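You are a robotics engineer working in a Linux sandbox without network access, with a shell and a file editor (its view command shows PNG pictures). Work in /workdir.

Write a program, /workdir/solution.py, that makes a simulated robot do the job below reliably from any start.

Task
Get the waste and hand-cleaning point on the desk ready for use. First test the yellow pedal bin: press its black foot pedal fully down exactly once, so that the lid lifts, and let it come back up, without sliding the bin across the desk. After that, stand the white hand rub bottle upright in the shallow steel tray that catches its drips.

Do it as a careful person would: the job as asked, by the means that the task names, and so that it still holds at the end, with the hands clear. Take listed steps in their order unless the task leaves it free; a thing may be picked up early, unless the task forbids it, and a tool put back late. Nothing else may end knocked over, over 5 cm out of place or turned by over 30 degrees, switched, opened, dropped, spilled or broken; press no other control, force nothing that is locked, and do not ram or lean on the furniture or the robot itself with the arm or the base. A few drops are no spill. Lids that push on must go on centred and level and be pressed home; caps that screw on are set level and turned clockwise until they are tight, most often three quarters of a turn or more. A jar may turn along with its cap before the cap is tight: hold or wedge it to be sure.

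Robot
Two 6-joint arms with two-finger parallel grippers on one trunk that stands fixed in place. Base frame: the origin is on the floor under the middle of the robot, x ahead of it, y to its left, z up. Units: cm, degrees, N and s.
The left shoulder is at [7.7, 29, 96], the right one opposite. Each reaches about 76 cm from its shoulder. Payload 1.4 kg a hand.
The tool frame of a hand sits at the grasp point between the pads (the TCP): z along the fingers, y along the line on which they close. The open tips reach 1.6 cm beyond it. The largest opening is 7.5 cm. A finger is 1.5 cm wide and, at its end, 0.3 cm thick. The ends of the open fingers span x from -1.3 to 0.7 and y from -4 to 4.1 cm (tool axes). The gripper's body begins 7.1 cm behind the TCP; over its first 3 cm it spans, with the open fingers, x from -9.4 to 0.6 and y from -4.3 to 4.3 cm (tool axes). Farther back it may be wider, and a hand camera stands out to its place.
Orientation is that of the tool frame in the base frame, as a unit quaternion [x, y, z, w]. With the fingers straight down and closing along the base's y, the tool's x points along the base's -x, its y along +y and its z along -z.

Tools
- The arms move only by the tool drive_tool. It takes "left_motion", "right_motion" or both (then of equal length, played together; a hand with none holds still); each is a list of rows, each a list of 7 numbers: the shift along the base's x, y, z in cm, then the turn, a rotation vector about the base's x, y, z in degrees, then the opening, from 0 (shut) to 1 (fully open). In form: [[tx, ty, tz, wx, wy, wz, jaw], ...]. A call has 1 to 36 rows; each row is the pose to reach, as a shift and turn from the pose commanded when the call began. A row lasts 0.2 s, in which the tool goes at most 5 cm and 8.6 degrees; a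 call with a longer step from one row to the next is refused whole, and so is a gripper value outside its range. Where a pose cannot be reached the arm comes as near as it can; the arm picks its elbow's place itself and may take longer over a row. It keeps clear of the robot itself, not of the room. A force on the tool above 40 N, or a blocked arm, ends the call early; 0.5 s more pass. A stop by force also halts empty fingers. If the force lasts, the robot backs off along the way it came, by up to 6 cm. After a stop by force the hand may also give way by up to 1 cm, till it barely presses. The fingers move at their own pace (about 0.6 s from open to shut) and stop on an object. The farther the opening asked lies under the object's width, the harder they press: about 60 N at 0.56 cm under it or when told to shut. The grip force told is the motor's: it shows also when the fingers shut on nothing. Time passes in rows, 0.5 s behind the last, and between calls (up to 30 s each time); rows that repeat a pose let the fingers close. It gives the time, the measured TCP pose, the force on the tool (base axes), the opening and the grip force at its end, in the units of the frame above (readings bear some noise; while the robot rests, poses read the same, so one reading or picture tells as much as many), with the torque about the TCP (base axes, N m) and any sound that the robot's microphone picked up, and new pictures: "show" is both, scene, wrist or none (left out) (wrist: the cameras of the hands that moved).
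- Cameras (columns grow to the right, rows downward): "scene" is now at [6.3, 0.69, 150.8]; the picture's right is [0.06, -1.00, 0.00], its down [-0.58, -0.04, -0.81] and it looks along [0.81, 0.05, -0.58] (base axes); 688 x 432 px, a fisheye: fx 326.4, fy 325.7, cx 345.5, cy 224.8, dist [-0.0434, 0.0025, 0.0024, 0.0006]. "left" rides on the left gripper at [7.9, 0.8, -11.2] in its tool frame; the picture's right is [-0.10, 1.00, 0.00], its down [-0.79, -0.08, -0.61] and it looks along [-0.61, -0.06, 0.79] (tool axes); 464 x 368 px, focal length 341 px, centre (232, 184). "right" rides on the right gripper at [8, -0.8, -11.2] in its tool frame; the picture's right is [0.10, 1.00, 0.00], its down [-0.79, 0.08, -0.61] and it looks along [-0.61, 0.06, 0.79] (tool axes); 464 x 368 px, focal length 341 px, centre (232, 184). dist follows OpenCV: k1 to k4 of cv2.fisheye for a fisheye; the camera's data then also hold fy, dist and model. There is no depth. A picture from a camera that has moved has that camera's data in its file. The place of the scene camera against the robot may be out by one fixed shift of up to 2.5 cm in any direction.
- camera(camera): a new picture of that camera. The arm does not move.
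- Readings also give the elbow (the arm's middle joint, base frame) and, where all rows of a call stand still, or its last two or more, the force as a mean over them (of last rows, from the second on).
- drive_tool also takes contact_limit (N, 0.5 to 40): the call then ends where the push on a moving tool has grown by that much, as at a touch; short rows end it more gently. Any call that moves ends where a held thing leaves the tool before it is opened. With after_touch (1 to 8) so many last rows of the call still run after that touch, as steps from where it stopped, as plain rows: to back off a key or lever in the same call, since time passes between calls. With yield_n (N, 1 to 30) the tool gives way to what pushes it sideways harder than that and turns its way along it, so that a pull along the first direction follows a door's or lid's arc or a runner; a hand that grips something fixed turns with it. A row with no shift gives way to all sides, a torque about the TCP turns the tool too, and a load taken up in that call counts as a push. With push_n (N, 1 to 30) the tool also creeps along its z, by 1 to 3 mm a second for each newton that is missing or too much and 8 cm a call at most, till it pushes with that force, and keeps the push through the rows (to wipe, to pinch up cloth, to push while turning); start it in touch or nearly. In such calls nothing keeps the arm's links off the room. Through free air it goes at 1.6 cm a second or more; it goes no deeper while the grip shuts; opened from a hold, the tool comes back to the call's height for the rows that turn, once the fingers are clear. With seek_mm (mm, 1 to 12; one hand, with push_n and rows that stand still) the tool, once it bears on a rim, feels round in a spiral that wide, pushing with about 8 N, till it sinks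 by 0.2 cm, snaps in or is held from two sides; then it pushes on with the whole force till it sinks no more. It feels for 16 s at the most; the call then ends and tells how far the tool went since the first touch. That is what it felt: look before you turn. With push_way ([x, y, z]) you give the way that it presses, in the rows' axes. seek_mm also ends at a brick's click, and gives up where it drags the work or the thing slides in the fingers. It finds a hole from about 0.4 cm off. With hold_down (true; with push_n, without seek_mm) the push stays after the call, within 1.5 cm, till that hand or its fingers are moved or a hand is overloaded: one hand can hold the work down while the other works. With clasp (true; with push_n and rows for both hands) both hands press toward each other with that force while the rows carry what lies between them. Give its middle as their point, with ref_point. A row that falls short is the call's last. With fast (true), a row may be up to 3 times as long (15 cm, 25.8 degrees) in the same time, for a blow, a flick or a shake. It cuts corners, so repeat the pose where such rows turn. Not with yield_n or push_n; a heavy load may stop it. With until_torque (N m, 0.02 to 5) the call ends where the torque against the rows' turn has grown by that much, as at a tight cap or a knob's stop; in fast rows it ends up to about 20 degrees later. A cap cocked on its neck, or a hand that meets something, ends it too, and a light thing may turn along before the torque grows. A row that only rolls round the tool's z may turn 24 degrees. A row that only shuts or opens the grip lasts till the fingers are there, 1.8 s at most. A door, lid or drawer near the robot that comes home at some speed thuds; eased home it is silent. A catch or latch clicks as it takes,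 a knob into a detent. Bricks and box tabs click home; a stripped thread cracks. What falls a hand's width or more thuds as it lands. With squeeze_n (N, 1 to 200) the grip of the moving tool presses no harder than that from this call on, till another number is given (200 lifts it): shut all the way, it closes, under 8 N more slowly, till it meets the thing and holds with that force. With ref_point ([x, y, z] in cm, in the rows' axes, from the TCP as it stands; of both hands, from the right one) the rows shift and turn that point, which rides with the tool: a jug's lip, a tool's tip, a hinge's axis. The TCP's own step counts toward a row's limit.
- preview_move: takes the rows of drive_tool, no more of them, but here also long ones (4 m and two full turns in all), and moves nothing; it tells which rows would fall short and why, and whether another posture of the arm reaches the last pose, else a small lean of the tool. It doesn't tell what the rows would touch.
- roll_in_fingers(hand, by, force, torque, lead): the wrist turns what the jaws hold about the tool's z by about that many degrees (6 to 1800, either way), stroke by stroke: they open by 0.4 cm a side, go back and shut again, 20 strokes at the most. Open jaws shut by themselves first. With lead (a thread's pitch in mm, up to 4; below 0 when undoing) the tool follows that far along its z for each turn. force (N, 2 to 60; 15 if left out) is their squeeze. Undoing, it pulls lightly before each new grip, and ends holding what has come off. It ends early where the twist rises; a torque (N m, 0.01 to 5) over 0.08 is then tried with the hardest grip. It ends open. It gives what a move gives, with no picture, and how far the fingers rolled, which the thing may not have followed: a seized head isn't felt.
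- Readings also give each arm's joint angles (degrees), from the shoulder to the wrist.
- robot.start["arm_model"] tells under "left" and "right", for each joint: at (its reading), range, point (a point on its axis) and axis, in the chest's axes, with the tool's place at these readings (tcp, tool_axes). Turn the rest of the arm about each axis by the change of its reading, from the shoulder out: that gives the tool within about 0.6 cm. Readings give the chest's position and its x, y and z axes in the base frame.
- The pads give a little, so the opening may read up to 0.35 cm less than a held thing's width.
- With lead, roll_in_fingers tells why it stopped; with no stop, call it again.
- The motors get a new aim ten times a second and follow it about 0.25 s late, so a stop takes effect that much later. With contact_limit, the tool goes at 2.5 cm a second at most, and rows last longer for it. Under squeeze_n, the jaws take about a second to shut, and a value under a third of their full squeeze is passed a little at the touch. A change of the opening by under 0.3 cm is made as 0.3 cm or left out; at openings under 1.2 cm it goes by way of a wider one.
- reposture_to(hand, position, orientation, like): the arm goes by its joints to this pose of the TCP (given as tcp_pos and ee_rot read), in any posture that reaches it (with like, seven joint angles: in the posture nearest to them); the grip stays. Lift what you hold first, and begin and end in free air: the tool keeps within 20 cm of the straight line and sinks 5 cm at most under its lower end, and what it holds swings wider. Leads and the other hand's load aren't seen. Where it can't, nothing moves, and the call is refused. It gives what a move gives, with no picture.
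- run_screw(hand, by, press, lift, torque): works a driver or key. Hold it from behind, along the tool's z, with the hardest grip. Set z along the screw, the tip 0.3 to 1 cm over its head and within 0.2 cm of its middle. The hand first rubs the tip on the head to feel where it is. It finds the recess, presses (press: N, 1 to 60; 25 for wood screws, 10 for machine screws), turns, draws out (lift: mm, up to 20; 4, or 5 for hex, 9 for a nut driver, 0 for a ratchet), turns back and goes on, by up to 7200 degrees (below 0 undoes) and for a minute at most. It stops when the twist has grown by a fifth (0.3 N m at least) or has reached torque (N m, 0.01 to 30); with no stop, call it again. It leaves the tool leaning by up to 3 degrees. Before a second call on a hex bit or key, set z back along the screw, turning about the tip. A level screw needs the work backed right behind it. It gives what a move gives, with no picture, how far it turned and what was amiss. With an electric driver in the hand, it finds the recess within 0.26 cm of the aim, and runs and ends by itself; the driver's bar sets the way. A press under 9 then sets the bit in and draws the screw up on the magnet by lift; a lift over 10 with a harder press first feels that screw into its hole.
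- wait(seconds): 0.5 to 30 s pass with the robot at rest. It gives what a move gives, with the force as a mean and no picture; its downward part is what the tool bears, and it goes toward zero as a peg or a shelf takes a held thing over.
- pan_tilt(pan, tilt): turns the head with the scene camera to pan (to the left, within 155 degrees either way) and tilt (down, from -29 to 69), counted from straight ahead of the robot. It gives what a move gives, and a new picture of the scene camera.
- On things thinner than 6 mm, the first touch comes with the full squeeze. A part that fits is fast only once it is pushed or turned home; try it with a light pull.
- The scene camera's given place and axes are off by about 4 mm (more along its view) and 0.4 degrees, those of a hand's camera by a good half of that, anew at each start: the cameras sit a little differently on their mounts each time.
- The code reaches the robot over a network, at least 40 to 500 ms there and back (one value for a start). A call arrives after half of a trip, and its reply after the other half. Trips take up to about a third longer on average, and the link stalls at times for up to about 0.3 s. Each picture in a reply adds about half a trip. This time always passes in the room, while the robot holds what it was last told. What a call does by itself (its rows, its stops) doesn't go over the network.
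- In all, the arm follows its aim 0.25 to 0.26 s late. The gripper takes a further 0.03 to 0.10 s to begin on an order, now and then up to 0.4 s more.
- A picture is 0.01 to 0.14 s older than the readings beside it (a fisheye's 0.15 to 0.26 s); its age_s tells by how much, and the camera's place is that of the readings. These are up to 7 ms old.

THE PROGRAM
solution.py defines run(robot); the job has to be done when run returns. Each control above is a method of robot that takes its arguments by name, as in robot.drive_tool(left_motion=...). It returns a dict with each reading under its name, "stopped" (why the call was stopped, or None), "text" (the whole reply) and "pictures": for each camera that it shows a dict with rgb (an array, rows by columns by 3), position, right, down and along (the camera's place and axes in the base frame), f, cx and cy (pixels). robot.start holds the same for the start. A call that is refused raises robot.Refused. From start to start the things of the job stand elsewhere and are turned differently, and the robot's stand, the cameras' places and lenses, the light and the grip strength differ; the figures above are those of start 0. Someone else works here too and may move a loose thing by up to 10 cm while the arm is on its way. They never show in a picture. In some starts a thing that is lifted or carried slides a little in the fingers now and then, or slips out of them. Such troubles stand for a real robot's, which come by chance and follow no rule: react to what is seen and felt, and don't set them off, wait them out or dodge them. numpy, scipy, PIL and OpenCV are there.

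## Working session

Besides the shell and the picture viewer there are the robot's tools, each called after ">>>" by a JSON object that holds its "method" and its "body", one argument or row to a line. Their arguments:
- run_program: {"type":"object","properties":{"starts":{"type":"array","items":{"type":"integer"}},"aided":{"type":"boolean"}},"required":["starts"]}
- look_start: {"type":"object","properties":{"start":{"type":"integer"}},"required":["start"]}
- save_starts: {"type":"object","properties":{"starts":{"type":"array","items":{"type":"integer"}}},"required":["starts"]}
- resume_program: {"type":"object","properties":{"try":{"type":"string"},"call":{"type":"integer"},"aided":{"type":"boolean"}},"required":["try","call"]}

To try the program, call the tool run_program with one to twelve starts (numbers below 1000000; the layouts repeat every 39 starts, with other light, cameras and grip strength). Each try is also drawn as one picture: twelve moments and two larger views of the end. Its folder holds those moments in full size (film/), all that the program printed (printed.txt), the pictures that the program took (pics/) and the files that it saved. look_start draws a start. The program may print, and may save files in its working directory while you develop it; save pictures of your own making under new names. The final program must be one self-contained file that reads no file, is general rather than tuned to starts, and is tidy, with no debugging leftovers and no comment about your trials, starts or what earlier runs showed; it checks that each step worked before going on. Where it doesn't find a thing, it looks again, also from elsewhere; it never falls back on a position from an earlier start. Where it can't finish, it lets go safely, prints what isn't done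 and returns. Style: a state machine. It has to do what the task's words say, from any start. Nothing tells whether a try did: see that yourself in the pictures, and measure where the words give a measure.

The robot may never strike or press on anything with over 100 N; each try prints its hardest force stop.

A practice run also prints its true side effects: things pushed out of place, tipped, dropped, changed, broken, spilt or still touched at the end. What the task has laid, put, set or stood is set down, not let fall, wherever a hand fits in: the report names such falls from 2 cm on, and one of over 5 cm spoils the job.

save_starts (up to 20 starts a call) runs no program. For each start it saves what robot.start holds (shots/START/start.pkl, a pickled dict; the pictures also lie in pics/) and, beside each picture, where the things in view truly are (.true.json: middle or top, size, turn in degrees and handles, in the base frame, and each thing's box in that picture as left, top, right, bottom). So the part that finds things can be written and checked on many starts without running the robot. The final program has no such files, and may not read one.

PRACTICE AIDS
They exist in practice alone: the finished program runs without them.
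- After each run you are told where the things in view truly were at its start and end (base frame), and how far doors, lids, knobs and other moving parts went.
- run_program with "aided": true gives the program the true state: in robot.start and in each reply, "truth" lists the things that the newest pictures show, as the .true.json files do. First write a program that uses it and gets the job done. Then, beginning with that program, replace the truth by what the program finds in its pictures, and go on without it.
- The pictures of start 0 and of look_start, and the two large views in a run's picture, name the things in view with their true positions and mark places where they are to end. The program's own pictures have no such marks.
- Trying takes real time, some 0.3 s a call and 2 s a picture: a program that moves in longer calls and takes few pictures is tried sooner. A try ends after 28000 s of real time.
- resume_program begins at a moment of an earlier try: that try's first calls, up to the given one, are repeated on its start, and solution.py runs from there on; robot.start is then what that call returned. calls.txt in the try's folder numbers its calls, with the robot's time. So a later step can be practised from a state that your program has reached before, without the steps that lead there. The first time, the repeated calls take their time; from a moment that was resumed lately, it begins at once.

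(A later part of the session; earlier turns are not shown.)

>>> {"method": "run_program", "body": {
  "starts": [1143,1144,1145,1146,1147,1148,1149,1150,1151,1152,1153,1154]
}}

```text
start 1143: the program ran to its end; ended at 149 s after 87 calls; force stops 0; side effects: none; picture: runs/025_start1143/film.png
truly, at the start (base frame, cm): soiled waste bin pedal middle [60.4, -19.7, 78.9], turned to -0.0 degrees (shut 0.0, open 6.0); hand rub bottle middle [65.0, 6.2, 84.5], turned 107.0 degrees; instrument tray top [70.5, 22.8, 75.3], turned -96.0 degrees
truly, at the end (base frame, cm): soiled waste bin pedal middle [60.4, -19.7, 78.9], turned to -0.0 degrees (shut 0.0, open 6.0); hand rub bottle middle [70.5, 22.6, 84.9], turned 115.0 degrees; instrument tray top [70.5, 22.8, 75.3], turned -96.0 degrees
truly, parts that move: soiled waste bin pedal turns from 0 (shut) to 6 (open) degrees: -0 at the start, -0 to 6.5 on the way, -0 at the end; soiled waste bin lid turns from 0 (shut) to 94 (open) degrees: -0 at the start, -0 to 20.2 on the way, -0 at the end; desk phone zero key slides from 0 (shut) to 2 (open) mm: -0 at the start, -0 to -0 on the way, -0 at the end; desk phone nine key slides from 0 (shut) to 2 (open) mm: -0 at the start, -0 to -0 on the way, -0 at the end

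start 1144: the program ran to its end; ended at 238 s after 141 calls; force stops 1, the hardest at 40 N; side effects: none; picture: runs/025_start1144/film.png
truly, at the start (base frame, cm): soiled waste bin pedal middle [55.4, -24.6, 78.9], turned to -0.0 degrees (shut 0.0, open 6.0); hand rub bottle middle [64.4, -7.0, 84.5], turned 168.0 degrees; instrument tray top [65.8, 13.2, 75.3], turned 122.0 degrees; instrument tray middle [65.8, 13.2, 75.9], turned 122.0 degrees
truly, at the end (base frame, cm): soiled waste bin pedal middle [55.4, -24.6, 78.9], turned to -0.0 degrees (shut 0.0, open 6.0); hand rub bottle middle [65.7, 13.3, 84.9], turned -172.0 degrees
truly, parts that move: soiled waste bin pedal turns from 0 (shut) to 6 (open) degrees: -0 at the start, -0 to 6 on the way, -0 at the end; soiled waste bin lid turns from 0 (shut) to 94 (open) degrees: -0 at the start, -0 to 39.6 on the way, -0 at the end
PRESS_PEDAL: the right arm stopped: stopped in row 3 (right hand): the force on the tool passed its limit at 40 N (the readings are from after the stop); the commanded pose is now the measured one
LIFT_BOTTLE: the left arm stopped: stopped in row 5 (left hand): the held thing left the tool; the commanded pose is now the measured one
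LIFT_BOTTLE: the left arm stopped: stopped in row 5 (left hand): the held thing left the tool; the commanded pose is now the measured one
LIFT_BOTTLE: the left arm stopped: stopped in row 4 (left hand): the held thing left the tool; the commanded pose is now the measured one
Not done: the pedal was not seen to go fully down.

start 1145: the program ran to its end; ended at 139 s after 81 calls; force stops 0; side effects: none; picture: runs/025_start1145/film.png
truly, at the start (base frame, cm): soiled waste bin pedal middle [74.2, -13.1, 78.9], turned to -0.0 degrees (shut 0.0, open 6.0); hand rub bottle middle [64.0, 0.3, 84.5], turned 86.0 degrees; instrument tray top [72.7, 17.7, 75.3], turned 22.0 degrees
truly, at the end (base frame, cm): soiled waste bin pedal middle [74.2, -13.1, 78.9], turned to -0.0 degrees (shut 0.0, open 6.0); hand rub bottle middle [73.8, 18.9, 84.9], turned 93.0 degrees; instrument tray top [72.7, 17.7, 75.3], turned 22.0 degrees
truly, parts that move: soiled waste bin pedal turns from 0 (shut) to 6 (open) degrees: -0 at the start, -0 to 6.5 on the way, -0 at the end; soiled waste bin lid turns from 0 (shut) to 94 (open) degrees: -0 at the start, -0 to 25.1 on the way, -0 at the end

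start 1146: the program ran to its end; ended at 134 s after 79 calls; force stops 0; side effects: none; picture: runs/025_start1146/film.png
truly, at the start (base frame, cm): soiled waste bin pedal middle [63.9, -5.1, 78.9], turned to -0.0 degrees (shut 0.0, open 6.0); hand rub bottle middle [55.8, 6.7, 84.5], turned 49.0 degrees; instrument tray middle [61.2, 34.0, 75.9], turned -179.0 degrees
truly, at the end (base frame, cm): soiled waste bin pedal middle [63.9, -5.1, 78.9], turned to -0.0 degrees (shut 0.0, open 6.0); hand rub bottle middle [61.2, 33.2, 84.9], turned 71.0 degrees
truly, parts that move: soiled waste bin pedal turns from 0 (shut) to 6 (open) degrees: -0 at the start, -0 to 6.5 on the way, -0 at the end; soiled waste bin lid turns from 0 (shut) to 94 (open) degrees: -0 at the start, -0 to 15.2 on the way, -0 at the end

start 1147: the program ran to its end; ended at 130 s after 78 calls; force stops 0; side effects: none; picture: runs/025_start1147/film.png
truly, at the start (base frame, cm): soiled waste bin pedal middle [60.5, -6.9, 78.9], turned to -0.0 degrees (shut 0.0, open 6.0); hand rub bottle middle [55.3, 8.2, 84.5], turned 145.0 degrees; instrument tray top [62.1, 27.9, 75.3], turned 76.0 degrees; instrument tray middle [62.1, 27.9, 75.9], turned 76.0 degrees
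truly, at the end (base frame, cm): soiled waste bin pedal middle [60.5, -6.9, 78.9], turned to -0.0 degrees (shut 0.0, open 6.0); hand rub bottle middle [62.5, 27.6, 84.9], turned 166.0 degrees; instrument tray top [62.1, 27.9, 75.3], turned 76.0 degrees
truly, parts that move: soiled waste bin pedal turns from 0 (shut) to 6 (open) degrees: -0 at the start, -0 to 6.5 on the way, -0 at the end; soiled waste bin lid turns from 0 (shut) to 94 (open) degrees: -0 at the start, -0 to 25 on the way, -0 at the end; desk phone nine key slides from 0 (shut) to 2 (open) mm: -0 at the start, -0 to -0 on the way, -0 at the end

start 1148: the program ran to its end; ended at 145 s after 83 calls; force stops 0; side effects: none; picture: runs/025_start1148/film.png
truly, at the start (base frame, cm): soiled waste bin pedal middle [56.3, -13.3, 78.9], turned to -0.0 degrees (shut 0.0, open 6.0); hand rub bottle middle [54.7, 4.4, 84.5], turned 10.0 degrees; instrument tray top [60.4, 17.3, 75.3], turned -8.0 degrees; instrument tray middle [60.4, 17.3, 75.9], turned -8.0 degrees
truly, at the end (base frame, cm): soiled waste bin pedal middle [56.3, -13.3, 78.9], turned to -0.0 degrees (shut 0.0, open 6.0); hand rub bottle middle [60.5, 17.4, 84.9], turned 23.0 degrees
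truly, parts that move: soiled waste bin pedal turns from 0 (shut) to 6 (open) degrees: -0 at the start, -0 to 6.5 on the way, -0 at the end; soiled waste bin lid turns from 0 (shut) to 94 (open) degrees: -0 at the start, -0 to 18.3 on the way, -0 at the end; desk phone nine key slides from 0 (shut) to 2 (open) mm: -0 at the start, -0 to -0 on the way, -0 at the end

start 1149: the program ran to its end; ended at 130 s after 78 calls; force stops 0; side effects: none; picture: runs/025_start1149/film.png
truly, at the start (base frame, cm): soiled waste bin pedal middle [63.3, -9.1, 78.9], turned to -0.0 degrees (shut 0.0, open 6.0); hand rub bottle middle [57.1, 6.0, 84.5], turned -58.0 degrees; instrument tray top [60.2, 31.2, 75.3], turned 148.0 degrees; instrument tray middle [60.2, 31.2, 75.9], turned 148.0 degrees
truly, at the end (base frame, cm): soiled waste bin pedal middle [63.3, -9.1, 78.9], turned to -0.0 degrees (shut 0.0, open 6.0); hand rub bottle middle [60.0, 31.2, 84.9], turned -32.0 degrees
truly, parts that move: soiled waste bin pedal turns from 0 (shut) to 6 (open) degrees: -0 at the start, -0 to 6.5 on the way, -0 at the end; soiled waste bin lid turns from 0 (shut) to 94 (open) degrees: -0 at the start, -0 to 35.6 on the way, -0 at the end; desk phone zero key slides from 0 (shut) to 2 (open) mm: -0 at the start, -0 to -0 on the way, -0 at the end; desk phone nine key slides from 0 (shut) to 2 (open) mm: -0 at the start, -0 to -0 on the way, -0 at the end; cove light switch turns from -9 (shut) to 9 (open) degrees: 9 at the start, 9 to 9 on the way, 9 at the end

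start 1150: the program ran to its end; ended at 125 s after 76 calls; force stops 0; side effects: none; picture: runs/025_start1150/film.png
truly, at the start (base frame, cm): soiled waste bin pedal middle [51.9, -23.3, 78.9], turned to -0.0 degrees (shut 0.0, open 6.0); hand rub bottle middle [57.0, -4.4, 84.5], turned 48.0 degrees; instrument tray top [61.1, 13.8, 75.3], turned 42.0 degrees; instrument tray middle [61.1, 13.8, 75.9], turned 42.0 degrees; soiled waste bin lid middle [66.8, -24.0, 111.3], turned to -0.0 degrees (shut 0.0, open 94.0); soiled waste bin middle [66.9, -24.0, 92.2], turned -93.0 degrees
truly, at the end (base frame, cm): soiled waste bin pedal middle [51.9, -23.3, 78.9], turned to -0.0 degrees (shut 0.0, open 6.0); hand rub bottle middle [60.7, 13.7, 84.9], turned 67.0 degrees
truly, parts that move: soiled waste bin pedal turns from 0 (shut) to 6 (open) degrees: -0 at the start, -0 to 6.5 on the way, -0 at the end; soiled waste bin lid turns from 0 (shut) to 94 (open) degrees: -0 at the start, -0 to 41.3 on the way, -0 at the end

start 1151: the program ran to its end; ended at 159 s after 102 calls; force stops 0; side effects: none; picture: runs/025_start1151/film.png
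truly, at the start (base frame, cm): soiled waste bin pedal middle [66.0, -18.4, 78.9], turned to -0.0 degrees (shut 0.0, open 6.0); hand rub bottle middle [59.3, -2.7, 84.5], turned 137.0 degrees; instrument tray middle [68.0, 24.9, 75.9], turned 24.0 degrees
truly, at the end (base frame, cm): soiled waste bin pedal middle [66.0, -18.4, 78.9], turned to -0.0 degrees (shut 0.0, open 6.0); hand rub bottle middle [68.8, 24.9, 84.9], turned 165.0 degrees; instrument tray top [68.0, 24.9, 75.3], turned 24.0 degrees
truly, parts that move: soiled waste bin pedal turns from 0 (shut) to 6 (open) degrees: -0 at the start, -0 to 6.5 on the way, -0 at the end; soiled waste bin lid turns from 0 (shut) to 94 (open) degrees: -0 at the start, -0 to 18.3 on the way, -0 at the end; wall spot switch turns from -9 (shut) to 9 (open) degrees: 9 at the start, 9 to 9 on the way, 9 at the end
LIFT_BOTTLE: the left arm stopped: stopped in row 4 (left hand): the held thing left the tool; the commanded pose is now the measured one

start 1152: the program ran to its end; ended at 123 s after 74 calls; force stops 0; side effects: none; picture: runs/025_start1152/film.png
truly, at the start (base frame, cm): soiled waste bin pedal middle [62.4, -7.7, 78.9], turned to -0.0 degrees (shut 0.0, open 6.0); hand rub bottle middle [57.7, 10.1, 84.5], turned -75.0 degrees; instrument tray top [55.1, 24.3, 75.3], turned 180.0 degrees; instrument tray middle [55.1, 24.3, 75.9], turned 180.0 degrees
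truly, at the end (base frame, cm): soiled waste bin pedal middle [62.4, -7.7, 78.9], turned to -0.0 degrees (shut 0.0, open 6.0); hand rub bottle middle [55.1, 24.7, 84.9], turned -67.0 degrees
truly, parts that move: soiled waste bin pedal turns from 0 (shut) to 6 (open) degrees: -0 at the start, -0 to 6.5 on the way, -0 at the end; soiled waste bin lid turns from 0 (shut) to 94 (open) degrees: -0 at the start, -0 to 34.4 on the way, -0 at the end; desk phone nine key slides from 0 (shut) to 2 (open) mm: -0 at the start, -0 to -0 on the way, -0 at the end

start 1153: the program ran to its end; ended at 136 s after 76 calls; force stops 0; side effects: none; picture: runs/025_start1153/film.png
truly, at the start (base frame, cm): soiled waste bin pedal middle [65.4, -16.0, 78.9], turned to -0.0 degrees (shut 0.0, open 6.0); hand rub bottle middle [57.5, 3.5, 84.5], turned 44.0 degrees; instrument tray top [65.0, 29.0, 75.3], turned -11.0 degrees
truly, at the end (base frame, cm): soiled waste bin pedal middle [65.4, -16.0, 78.9], turned to -0.0 degrees (shut 0.0, open 6.0); hand rub bottle middle [65.1, 28.8, 84.9], turned 72.0 degrees; instrument tray top [65.0, 29.0, 75.3], turned -11.0 degrees
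truly, parts that move: soiled waste bin pedal turns from 0 (shut) to 6 (open) degrees: -0 at the start, -0 to 6.5 on the way, -0 at the end; soiled waste bin lid turns from 0 (shut) to 94 (open) degrees: -0 at the start, -0 to 38.8 on the way, -0 at the end; wall spot switch turns from -9 (shut) to 9 (open) degrees: 9 at the start, 9 to 9 on the way, 9 at the end

start 1154: the program ran to its end; ended at 136 s after 76 calls; force stops 0; side effects: none; picture: runs/025_start1154/film.png
truly, at the start (base frame, cm): soiled waste bin pedal middle [63.0, -17.9, 78.9], turned to -0.0 degrees (shut 0.0, open 6.0); hand rub bottle middle [52.2, -0.2, 84.5], turned -153.0 degrees; instrument tray top [50.8, 19.1, 75.3], turned -95.0 degrees; instrument tray middle [50.8, 19.1, 75.9], turned -95.0 degrees
truly, at the end (base frame, cm): soiled waste bin pedal middle [63.0, -17.9, 78.9], turned to -0.0 degrees (shut 0.0, open 6.0); hand rub bottle middle [50.8, 18.7, 84.9], turned -131.0 degrees
truly, parts that move: soiled waste bin pedal turns from 0 (shut) to 6 (open) degrees: -0 at the start, -0 to 6.5 on the way, -0 at the end; soiled waste bin lid turns from 0 (shut) to 94 (open) degrees: -0 at the start, -0 to 22.4 on the way, -0 at the end; desk phone zero key slides from 0 (shut) to 2 (open) mm: -0 at the start, -0 to -0 on the way, -0 at the end; desk phone nine key slides from 0 (shut) to 2 (open) mm: -0 at the start, -0 to -0 on the way, -0 at the end
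```

```bash
cd /workdir; ls runs | tail -30; wc -l dev/src/*.py; cat runs/025_start1144/printed.txt; cat runs/025_start1144/calls.txt | head -70
```

```text
022_start1128
022_start1130
022_start1131
022_start1136
022_start1139
022_start88
023_start111
023_start1120
023_start1124
023_start1125
023_start1131
023_start1136
023_start72
024_start1120
024_start1125
024_start1128
024_start1131
024_start1141
025_start1143
025_start1144
025_start1145
025_start1146
025_start1147
025_start1148
025_start1149
025_start1150
025_start1151
025_start1152
025_start1153
025_start1154
   73 dev/src/00_head.py
  107 dev/src/10_kin.py
  290 dev/src/20_view.py
  204 dev/src/30_things.py
  121 dev/src/40_arm.py
  135 dev/src/50_plan.py
  378 dev/src/60_job.py
 1308 total
PRESS_PEDAL: the right arm stopped: stopped in row 3 (right hand): the force on the tool passed its limit at 40 N (the readings are from after the stop); the commanded pose is now the measured one
LIFT_BOTTLE: the left arm stopped: stopped in row 5 (left hand): the held thing left the tool; the commanded pose is now the measured one
LIFT_BOTTLE: the left arm stopped: stopped in row 5 (left hand): the held thing left the tool; the commanded pose is now the measured one
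LIFT_BOTTLE: the left arm stopped: stopped in row 4 (left hand): the held thing left the tool; the commanded pose is now the measured one
Not done: the pedal was not seen to go fully down.
1 1.5 s pan_tilt
2 5.7 s drive_tool
3 8.6 s drive_tool
4 10.0 s pan_tilt
5 11.4 s camera
6 11.7 s camera
7 12.5 s camera
8 22.3 s drive_tool
9 22.5 s camera
10 25.2 s drive_tool
11 25.4 s camera
12 28.1 s drive_tool
13 29.2 s drive_tool
14 29.4 s camera
15 32.1 s drive_tool
16 32.3 s camera
17 34.5 s drive_tool
18 36.6 s drive_tool
19 38.3 s drive_tool
20 39.6 s drive_tool
21 40.9 s drive_tool
22 42.2 s drive_tool
23 43.8 s drive_tool
24 45.3 s drive_tool
25 46.8 s drive_tool
26 48.1 s drive_tool
27 49.6 s drive_tool
28 51.1 s drive_tool
29 52.2 s drive_tool
30 54.2 s drive_tool
31 59.5 s drive_tool
32 59.7 s camera
33 61.2 s camera
34 61.6 s camera
35 61.9 s camera
36 62.8 s camera
37 73.0 s drive_tool
38 73.2 s camera
39 73.7 s camera
40 75.7 s drive_tool
41 75.9 s camera
42 77.8 s drive_tool
43 78.9 s drive_tool
44 79.1 s camera
45 80.5 s drive_tool
46 80.7 s camera
47 83.5 s drive_tool
48 83.7 s camera
49 86.8 s drive_tool
50 89.2 s drive_tool
51 91.1 s drive_tool
52 96.0 s drive_tool
53 96.2 s camera
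54 97.7 s camera
55 98.0 s camera
56 98.3 s camera
57 99.1 s camera
58 109.4 s drive_tool
59 109.6 s camera
60 112.3 s drive_tool
61 112.6 s camera
62 114.6 s drive_tool
63 115.7 s drive_tool
64 116.8 s drive_tool
65 117.9 s drive_tool
66 118.1 s camera
67 120.1 s drive_tool
68 120.3 s camera
69 121.6 s drive_tool
70 122.7 s drive_tool
```

```bash
cd /workdir; cat dev/src/60_job.py
```

```text
# ---------------------------------------------------------------- the job

HEAD_TURNS = ((15, 45), (35, 55), (-10, 38), (55, 45))               # pan from the bin's bearing, and tilt
PARKINGS = ({"left": 70, "right": -50}, {"left": 90, "right": -65})  # swing from the bin's bearing
SIDESTEPS = (0.0, 1.5, -1.5)                                         # places across the tray, tried in turn
MOST_SETBACKS, MOST_TRIPS = 12, 6
LID_SHUT, LID_LIFTED, LID_WIDE, LID_FULL = 5.0, 40.0, 60.0, 64.0
NO_PUSH, PUSH_STEP, MOST_PUSH = np.zeros(3), 2.0, 37.0
PUSH_LEAN, CENTRING = 0.17, 1.2  # level push on the pedal: per N of downward push, and per cm of drift


class State(Enum):
    CLEAR_VIEW = auto()
    SURVEY = auto()
    AIM_AT_PEDAL = auto()
    PRESS_PEDAL = auto()
    RELEASE_PEDAL = auto()
    BREAK_OFF_PRESS = auto()
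    REACH_FOR_BOTTLE = auto()
    LIFT_BOTTLE = auto()
    CARRY_BOTTLE = auto()
    SET_BOTTLE_DOWN = auto()
    PUT_BOTTLE_BACK = auto()
    LET_GO = auto()
    WITHDRAW = auto()
    END = auto()


# The state that follows a setback; WITHDRAW where none is named.
FALLBACK = {State.CLEAR_VIEW: State.CLEAR_VIEW,
            State.SURVEY: State.CLEAR_VIEW,
            State.PRESS_PEDAL: State.BREAK_OFF_PRESS,
            State.LIFT_BOTTLE: State.PUT_BOTTLE_BACK,
            State.CARRY_BOTTLE: State.PUT_BOTTLE_BACK,
            State.SET_BOTTLE_DOWN: State.PUT_BOTTLE_BACK,
            State.PUT_BOTTLE_BACK: State.LET_GO}


def need(found, lack):
    if found is None:
        raise Setback(lack)
    return found


def standing(foot):
    return Pose(np.eye(3), np.array([*foot[:2], DESK]))


def in_tray(tray, foot):
    """Whether a bottle that stands here is inside the rim. It cannot stand on the rim, hence the slack."""
    return np.all(np.abs(tray.inverse().of(foot))[:2] < TRAY_BED.max(axis=0)[:2] - BOTTLE_RADIUS + 1.0)


def holds_cap(arm):
    return arm.jaw == 0 and abs(arm.opening - 2 * CAP_RADIUS) < 0.7


class Hold:
    """The bottle in the fingers. It is steered against the pose in which it stood, so steady errors cancel."""

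    def __init__(self, arm, foot, seen):
        self.arm, self.tool, self.source = arm, arm.pose, foot
        self.foot, self.turn, self.slide, self.trips = foot, 0.0, 0.0, 0
        self.in_hand = arm.pose.inverse() @ self.sight(seen, 1.0)

    def sight(self, expected, play):
        if not holds_cap(self.arm):
            raise Setback("the cap is not between the fingers")
        return sight_bottle(self.arm.look(), expected, play) or expected

    def check(self):
        """Make sure that the bottle is still held, and see how far it has slid down in the fingers."""
        gripped = self.arm.pose @ self.in_hand
        seen = self.sight(gripped @ Pose(np.eye(3), -self.slide * UP), 2.0)
        self.slide = GRIP_HEIGHT - (gripped.inverse() @ seen).of(GRIP_HEIGHT * UP)[2]
        note('slide', slide=self.slide)

    def bring(self, foot, turn=None, **options):
        """Hold the bottle upright with its foot here, turned so far from how it stood."""
        turn = self.turn if turn is None else turn
        rotation = turned("Z", turn) @ self.tool.rotation
        grip = self.tool.of(GRIP_POINT) + foot - self.source + self.slide * UP
        self.arm.go(grip - rotation @ GRIP_POINT, rotation, **options)
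        self.foot, self.turn = foot, turn

    def lift(self):
        self.bring(self.foot + 0.5 * UP, push=BOTTLE_WEIGHT * UP, pace=0.7)
        self.bring(standing(self.foot).of(CARRY_HEIGHT * UP), pace=1.0)
        self.arm.settle(0.4)

    def carry(self, place, turn, layout):
        """Take the bottle over a place in one sweep, with no halt over the tray's rim."""
        goal = standing(place).of(CARRY_HEIGHT * UP)
        for via in detour(self.foot, goal, layout):
            self.bring(via, pace=2.0)
        self.bring(goal, turn, pace=4.5)
        self.arm.settle(0.3)
        self.trips += 1

    def lower(self, level):
        """Set the foot down on this level and let it take the weight. Gives by how much it rests too high."""
        arm = self.arm
        for above in (2.0, 1.0):
            self.bring(np.array([*self.foot[:2], level + above]), pace=0.6)
            arm.correct()
        self.bring(self.foot - UP, pace=0.6)
        height = arm.tool(arm.aim)[0][2]
        self.bring(self.foot - 0.3 * UP, push=NO_PUSH, pace=0.6)
        note('touchdown', high=arm.position[2] - height, off=arm.position - arm.tool(arm.aim)[0])
        return arm.position[2] - height

    def resume(self):
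        """Go on from where the arm has stopped."""
        self.foot = self.source + self.arm.pose.of(GRIP_POINT) - self.tool.of(GRIP_POINT) - self.slide * UP
        self.turn = bearing(self.arm.rotation[:, 2]) - bearing(self.tool.rotation[:, 2])


class Job:
    """The state machine. Each state is the method of its name and returns the next state."""

    def __init__(self, robot):
        self.robot, self.layout = robot, Layout()
        self.arms = [Arm(robot, side) for side in ("left", "right")]
        self.parkings, self.parking = cycle(PARKINGS), PARKINGS[0]
        self.arm = self.hold = None  # the arm that is out at work, and its hold on the bottle
        self.tried = []              # orientations in which a hand has been sent out in vain
        self.overview = None         # the head camera's picture of the things where they were last found
        self.ahead, self.head = robot.start["head pan, tilt"][0], None
        self.camera_shift = np.zeros(3)
        self.widest_lid, self.rim_touches = 0.0, 0
        self.pedal_pressed = self.lid_shut = self.bottle_placed = False

    def run(self):
        state, setbacks = State.CLEAR_VIEW, 0
        while state is not State.END:
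            note('state', state=state.name)
            try:
                state = getattr(self, state.name.lower())()
            except (Setback, self.robot.Refused) as setback:
                print(f"{state.name}: {setback}")
                state, setbacks = FALLBACK.get(state, State.WITHDRAW), setbacks + 1
            # An arm that is still out gets a few more chances to let go and withdraw.
            if setbacks > MOST_SETBACKS + (4 if self.arm else 0):
                state = State.END
        if self.widest_lid < LID_WIDE:
            print("Not done: the pedal was not seen to go fully down.")
        elif not self.lid_shut:
            print("Not done: the lid was not seen to come back down.")
        if not self.bottle_placed:
            print("Not done: the bottle was not seen standing in the tray.")

    # ---- looking

    def look(self, turn=HEAD_TURNS[0]):
        """A picture of the head camera, with the arms masked out."""
        head = {"pan": float(np.clip(self.ahead + turn[0], -150, 150)), "tilt": turn[1]}
        reply = self.robot.camera(camera="scene") if head == self.head else self.robot.pan_tilt(**head)
        view = View(reply["pictures"]["scene"], self.camera_shift)
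        self.head = head
        for arm in self.arms:
            centres, radii = arm.balls(arm.now, arm.opening)
            view.cover_balls(centres, radii + 1.5)
        return view

    def seek(self, find, *where):
        """What find makes of the first head position from which it sees its thing, or None."""
        found = (find(self.look(turn), *where) for turn in HEAD_TURNS)
        return next((thing for thing in found if thing is not None), None)

    def watch(self):
        """Make sure that the bin and the bottle are still where they were surveyed."""
        view = self.look()
        for name, pose, solids in (("bin", self.layout.bin, BIN), ("bottle", self.layout.bottle, BOTTLE)):
            if not has_stayed(self.overview, view, pose, solids):
                raise Setback(f"the {name} has moved")

    def is_over_tray(self):
        """Whether the held bottle is over its spot in the tray, which is sought anew if it has moved."""
        layout, view = self.layout, self.look()
        layout.bottle = Pose(np.eye(3), self.hold.foot)
        view.cover(map(layout.bottle.of, BOTTLE), 3)
        if not has_stayed(self.overview, view, layout.tray, [TRAY_RIM]):
            layout.tray = need(find_tray(view, layout, desk_spots(layout.tray.origin, 12)), "the tray has moved")
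            self.overview = view
        return np.all(np.abs((self.spot_in_tray() - self.hold.foot) @ layout.tray.rotation)[:2] < [2.5, 0.8])

    def spot_in_tray(self):
        return self.layout.tray.of(np.array([0.0, SIDESTEPS[self.rim_touches % len(SIDESTEPS)], 0.0]))

    def send_out(self, plans, target, tool_point):
        """Bring the arm with the best plan out, until this point of its tool stands off the target."""
        (merit, rotation), arm = max(zip(plans, self.arms), key=lambda pair: pair[0][0])
        if merit == -np.inf:
            raise Setback("neither hand has a free way there")
        self.arm = arm
        self.tried.append(rotation)
        goal = arm.solve(target - rotation @ (tool_point + [0, 0, STAND_OFF]), rotation)
        arm.move(route(arm, goal, self.layout.posts()))
        self.watch()
        return arm, rotation

    # ---- states

    def clear_view(self):
        """Turn to the bin and park the arms out of sight, each time at another place."""
        for pan in (0, 60, -60):
            view = self.look((pan, 35))
            patch = yellow_patch(view)
            if patch is not None:
                self.ahead = bearing(view.rays(patch.mean(axis=0)))
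                break
        self.parking = next(self.parkings)
        for arm in self.arms:
            arm.move([arm.parked(arm.aim[0]), arm.parked(self.ahead + self.parking[arm.side])])
        return State.SURVEY

    def survey(self):
        """Find the things, see what has been done and choose what is next."""
        layout = self.layout
        found = need(self.seek(find_bin), "the bin is not to be seen")
        rise = (DESK - found.origin[2]) * UP
        self.camera_shift = self.camera_shift + rise
        layout.bin = found._replace(origin=found.origin + rise)
        if self.pedal_pressed:
            self.lid_shut = need(self.seek(lid_angle, layout.bin), "the lid is not to be seen") < LID_SHUT
            if not self.lid_shut:
                raise Setback("the lid has not come down")
        self.overview = self.look()
        spots = desk_spots(layout.bin.of(PEDAL_SPOT), 60)
        layout.bottle = need(self.seek(find_bottle, layout, spots), "the bottle is not to be seen standing")
        layout.tray = self.seek(find_tray, layout, spots)
        note('survey', bin=layout.bin, bottle=layout.bottle, tray=layout.tray)
        if not self.pedal_pressed:
            return State.AIM_AT_PEDAL
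        need(layout.tray, "the tray is not to be seen")
        self.bottle_placed = in_tray(layout.tray, layout.bottle.origin)
        return State.END if self.bottle_placed else State.REACH_FOR_BOTTLE

    def aim_at_pedal(self):
        """Bring the shut fingertips just over the pedal, guided by the hand's camera."""
        layout = self.layout
        spot = layout.bin.of(PEDAL_SPOT)
        arm, rotation = self.send_out([plan_press(arm, layout, self.tried) for arm in self.arms], spot, FINGERTIP)
        seen = np.zeros(7)
        arm.grip(0.0)
        for before, play in ((UP - 3 * rotation[:, 2], 1.4), (1.2 * UP, 0.4), (1.2 * UP, 0.25)):
            view = arm.look()
            view.cover([displaced(layout.bottle, seen, arm.position).of(BOTTLE_ROOM)], 0)
            seen = need(sight_pedal(view, arm.position, layout.bin, seen, play), "the hand does not see the pedal")
            spot = layout.bin.of(turned("Z", seen[6]) @ PEDAL_SPOT) + seen[:3]
            arm.go(spot + before - rotation @ FINGERTIP, twisted(seen[3:6]) @ rotation, pace=1.5)
            arm.settle()
        return State.PRESS_PEDAL

    def bear_down(self, force, position, rotation):
        """Push down from the height that the fingertips have now. Gives how far they sank.

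        The soft wrist draws the tips back as the pedal gives, so the push leans forward and against their drift.
        """
        arm, height = self.arm, self.arm.position[2]
        aim = np.array([*position[:2], height])
        push = force * (PUSH_LEAN * heading(bearing(rotation[:, 2])) - UP) + CENTRING * (aim - arm.position)
        arm.go(aim, rotation, push=push, pace=0.7)
        return height - arm.position[2]

    def press_pedal(self):
        """Push ever harder, with the lid as the gauge, until it stands wide open and rises no more."""
        arm = self.arm
        arm.heard = ""
        arm.shift(-1.7 * UP, pace=0.4)
        position, rotation = arm.tool(arm.aim)
        force = lifting_force = 5.0
        while force <= MOST_PUSH:
            sank = self.bear_down(force, position, rotation)
            *drift, depth = position - arm.position
            lid = (self.seek(lid_angle, self.layout.bin) or 0.0) if depth > 1.5 else 0.0
            rise, self.widest_lid = lid - self.widest_lid, max(lid, self.widest_lid)
            note('press', force=force, depth=depth, lid=lid)
            if rise > 2:
                lifting_force = force
            elif lid > LID_FULL or (lid > LID_WIDE and force > lifting_force):
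                self.pedal_pressed, self.tried = True, []
                return State.RELEASE_PEDAL
            if np.linalg.norm(drift) > 3.0 or (depth > PEDAL_STROKE + 0.4 and lid < LID_SHUT):
                raise Setback("the fingertips are off the pedal")
            force += PUSH_STEP * (sank < 0.4)
        raise Setback("the pedal does not go fully down")

    def release_pedal(self):
        arm = self.arm
        down = arm.tool(arm.aim)
        for force in np.linspace(-arm.push[2], 0, 4)[1:]:
            self.bear_down(force, *down)
        arm.shift((PEDAL_STROKE + 1) * UP, push=NO_PUSH, pace=0.15)
        return State.WITHDRAW

    def break_off_press(self):
        """Stop pushing. A press that has clicked or lifted the lid counts and is never repeated."""
        self.pedal_pressed = self.widest_lid > LID_LIFTED or "click" in self.arm.heard
        self.arm.relax()
        return State.WITHDRAW

    def reach_for_bottle(self):
        """Shut the fingers on the cap, guided by the hand's camera."""
        layout, seen = self.layout, self.layout.bottle
        cap = seen.of(GRIP_HEIGHT * UP)
        plans = [plan_grasp(arm, layout, self.tried, self.overview.eye) for arm in self.arms]
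        arm, rotation = self.send_out(plans, cap, GRIP_POINT)
        arm.grip(1.0)
        for before, play in ((4.5, 4.0), (0.0, 2.0), *[(0.0, 1.0)] * 3):
            seen = need(sight_bottle(arm.look(), seen, play), "the hand does not see the bottle")
            last, cap, axes = cap, seen.of(GRIP_HEIGHT * UP), seen.rotation @ rotation
            arm.go(cap - axes @ (GRIP_POINT + [0, 0, before]), axes, pace=1.5)
            arm.settle()
            if play == 1.0 and np.linalg.norm(cap - last) < 0.6:
                break
        self.watch()
        arm.grip(0.0)
        self.hold, self.tried = Hold(arm, layout.bottle.origin, seen), []
        return State.LIFT_BOTTLE

    def lift_bottle(self):
        self.hold.lift()
        self.hold.check()
        return State.CARRY_BOTTLE

    def carry_bottle(self):
        spot, fingers = self.spot_in_tray(), self.hold.tool.rotation[:, 2]
        (merit,), (axes,) = plan_hold(self.arm, spot + GRIP_HEIGHT * UP, [-np.degrees(np.arcsin(fingers[2]))],
                                      self.layout.fixtures(), self.overview.eye)
        if merit == -np.inf or self.hold.trips >= MOST_TRIPS:
            raise Setback("the bottle does not get into the tray with this grasp")
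        self.hold.carry(spot, bearing(axes[:, 2]) - bearing(fingers), self.layout)
        self.hold.check()
        return State.SET_BOTTLE_DOWN if self.is_over_tray() else State.CARRY_BOTTLE

    def set_bottle_down(self):
        too_high = self.hold.lower(DESK + TRAY_FLOOR)
        if not self.is_over_tray():
            return State.LIFT_BOTTLE
        # The more often the foot seems to rest on the rim, the likelier it is that the height is read wrong.
        if too_high > 1.0 + 0.15 * self.rim_touches:
            self.rim_touches += 1
            return State.LIFT_BOTTLE
        return State.LET_GO

    def put_bottle_back(self):
        hold = self.hold
        hold.resume()
        if holds_cap(self.arm):
            hold.lift()
            hold.carry(hold.source, 0.0, self.layout)
            hold.lower(DESK)
        return State.LET_GO

    def let_go(self):
        arm, hold = self.arm, self.hold
        hold.resume()
        self.layout.bottle, self.hold = standing(hold.foot), None
        if holds_cap(arm):
            arm.relax()
            arm.grip(1.0)
        return State.WITHDRAW

    def withdraw(self):
        arm = self.arm
        if arm:
            if arm.opening > 1.0:
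                arm.grip(1.0)
            arm.shift(-STAND_OFF * arm.rotation[:, 2], push=NO_PUSH, pace=2.0)
            way_back = route(arm, arm.aim, self.layout.posts())[::-1]
            arm.move([*way_back, arm.parked(self.ahead + self.parking[arm.side])])
            self.arm = None
        return State.SURVEY


def run(robot):
    Job(robot).run()
```

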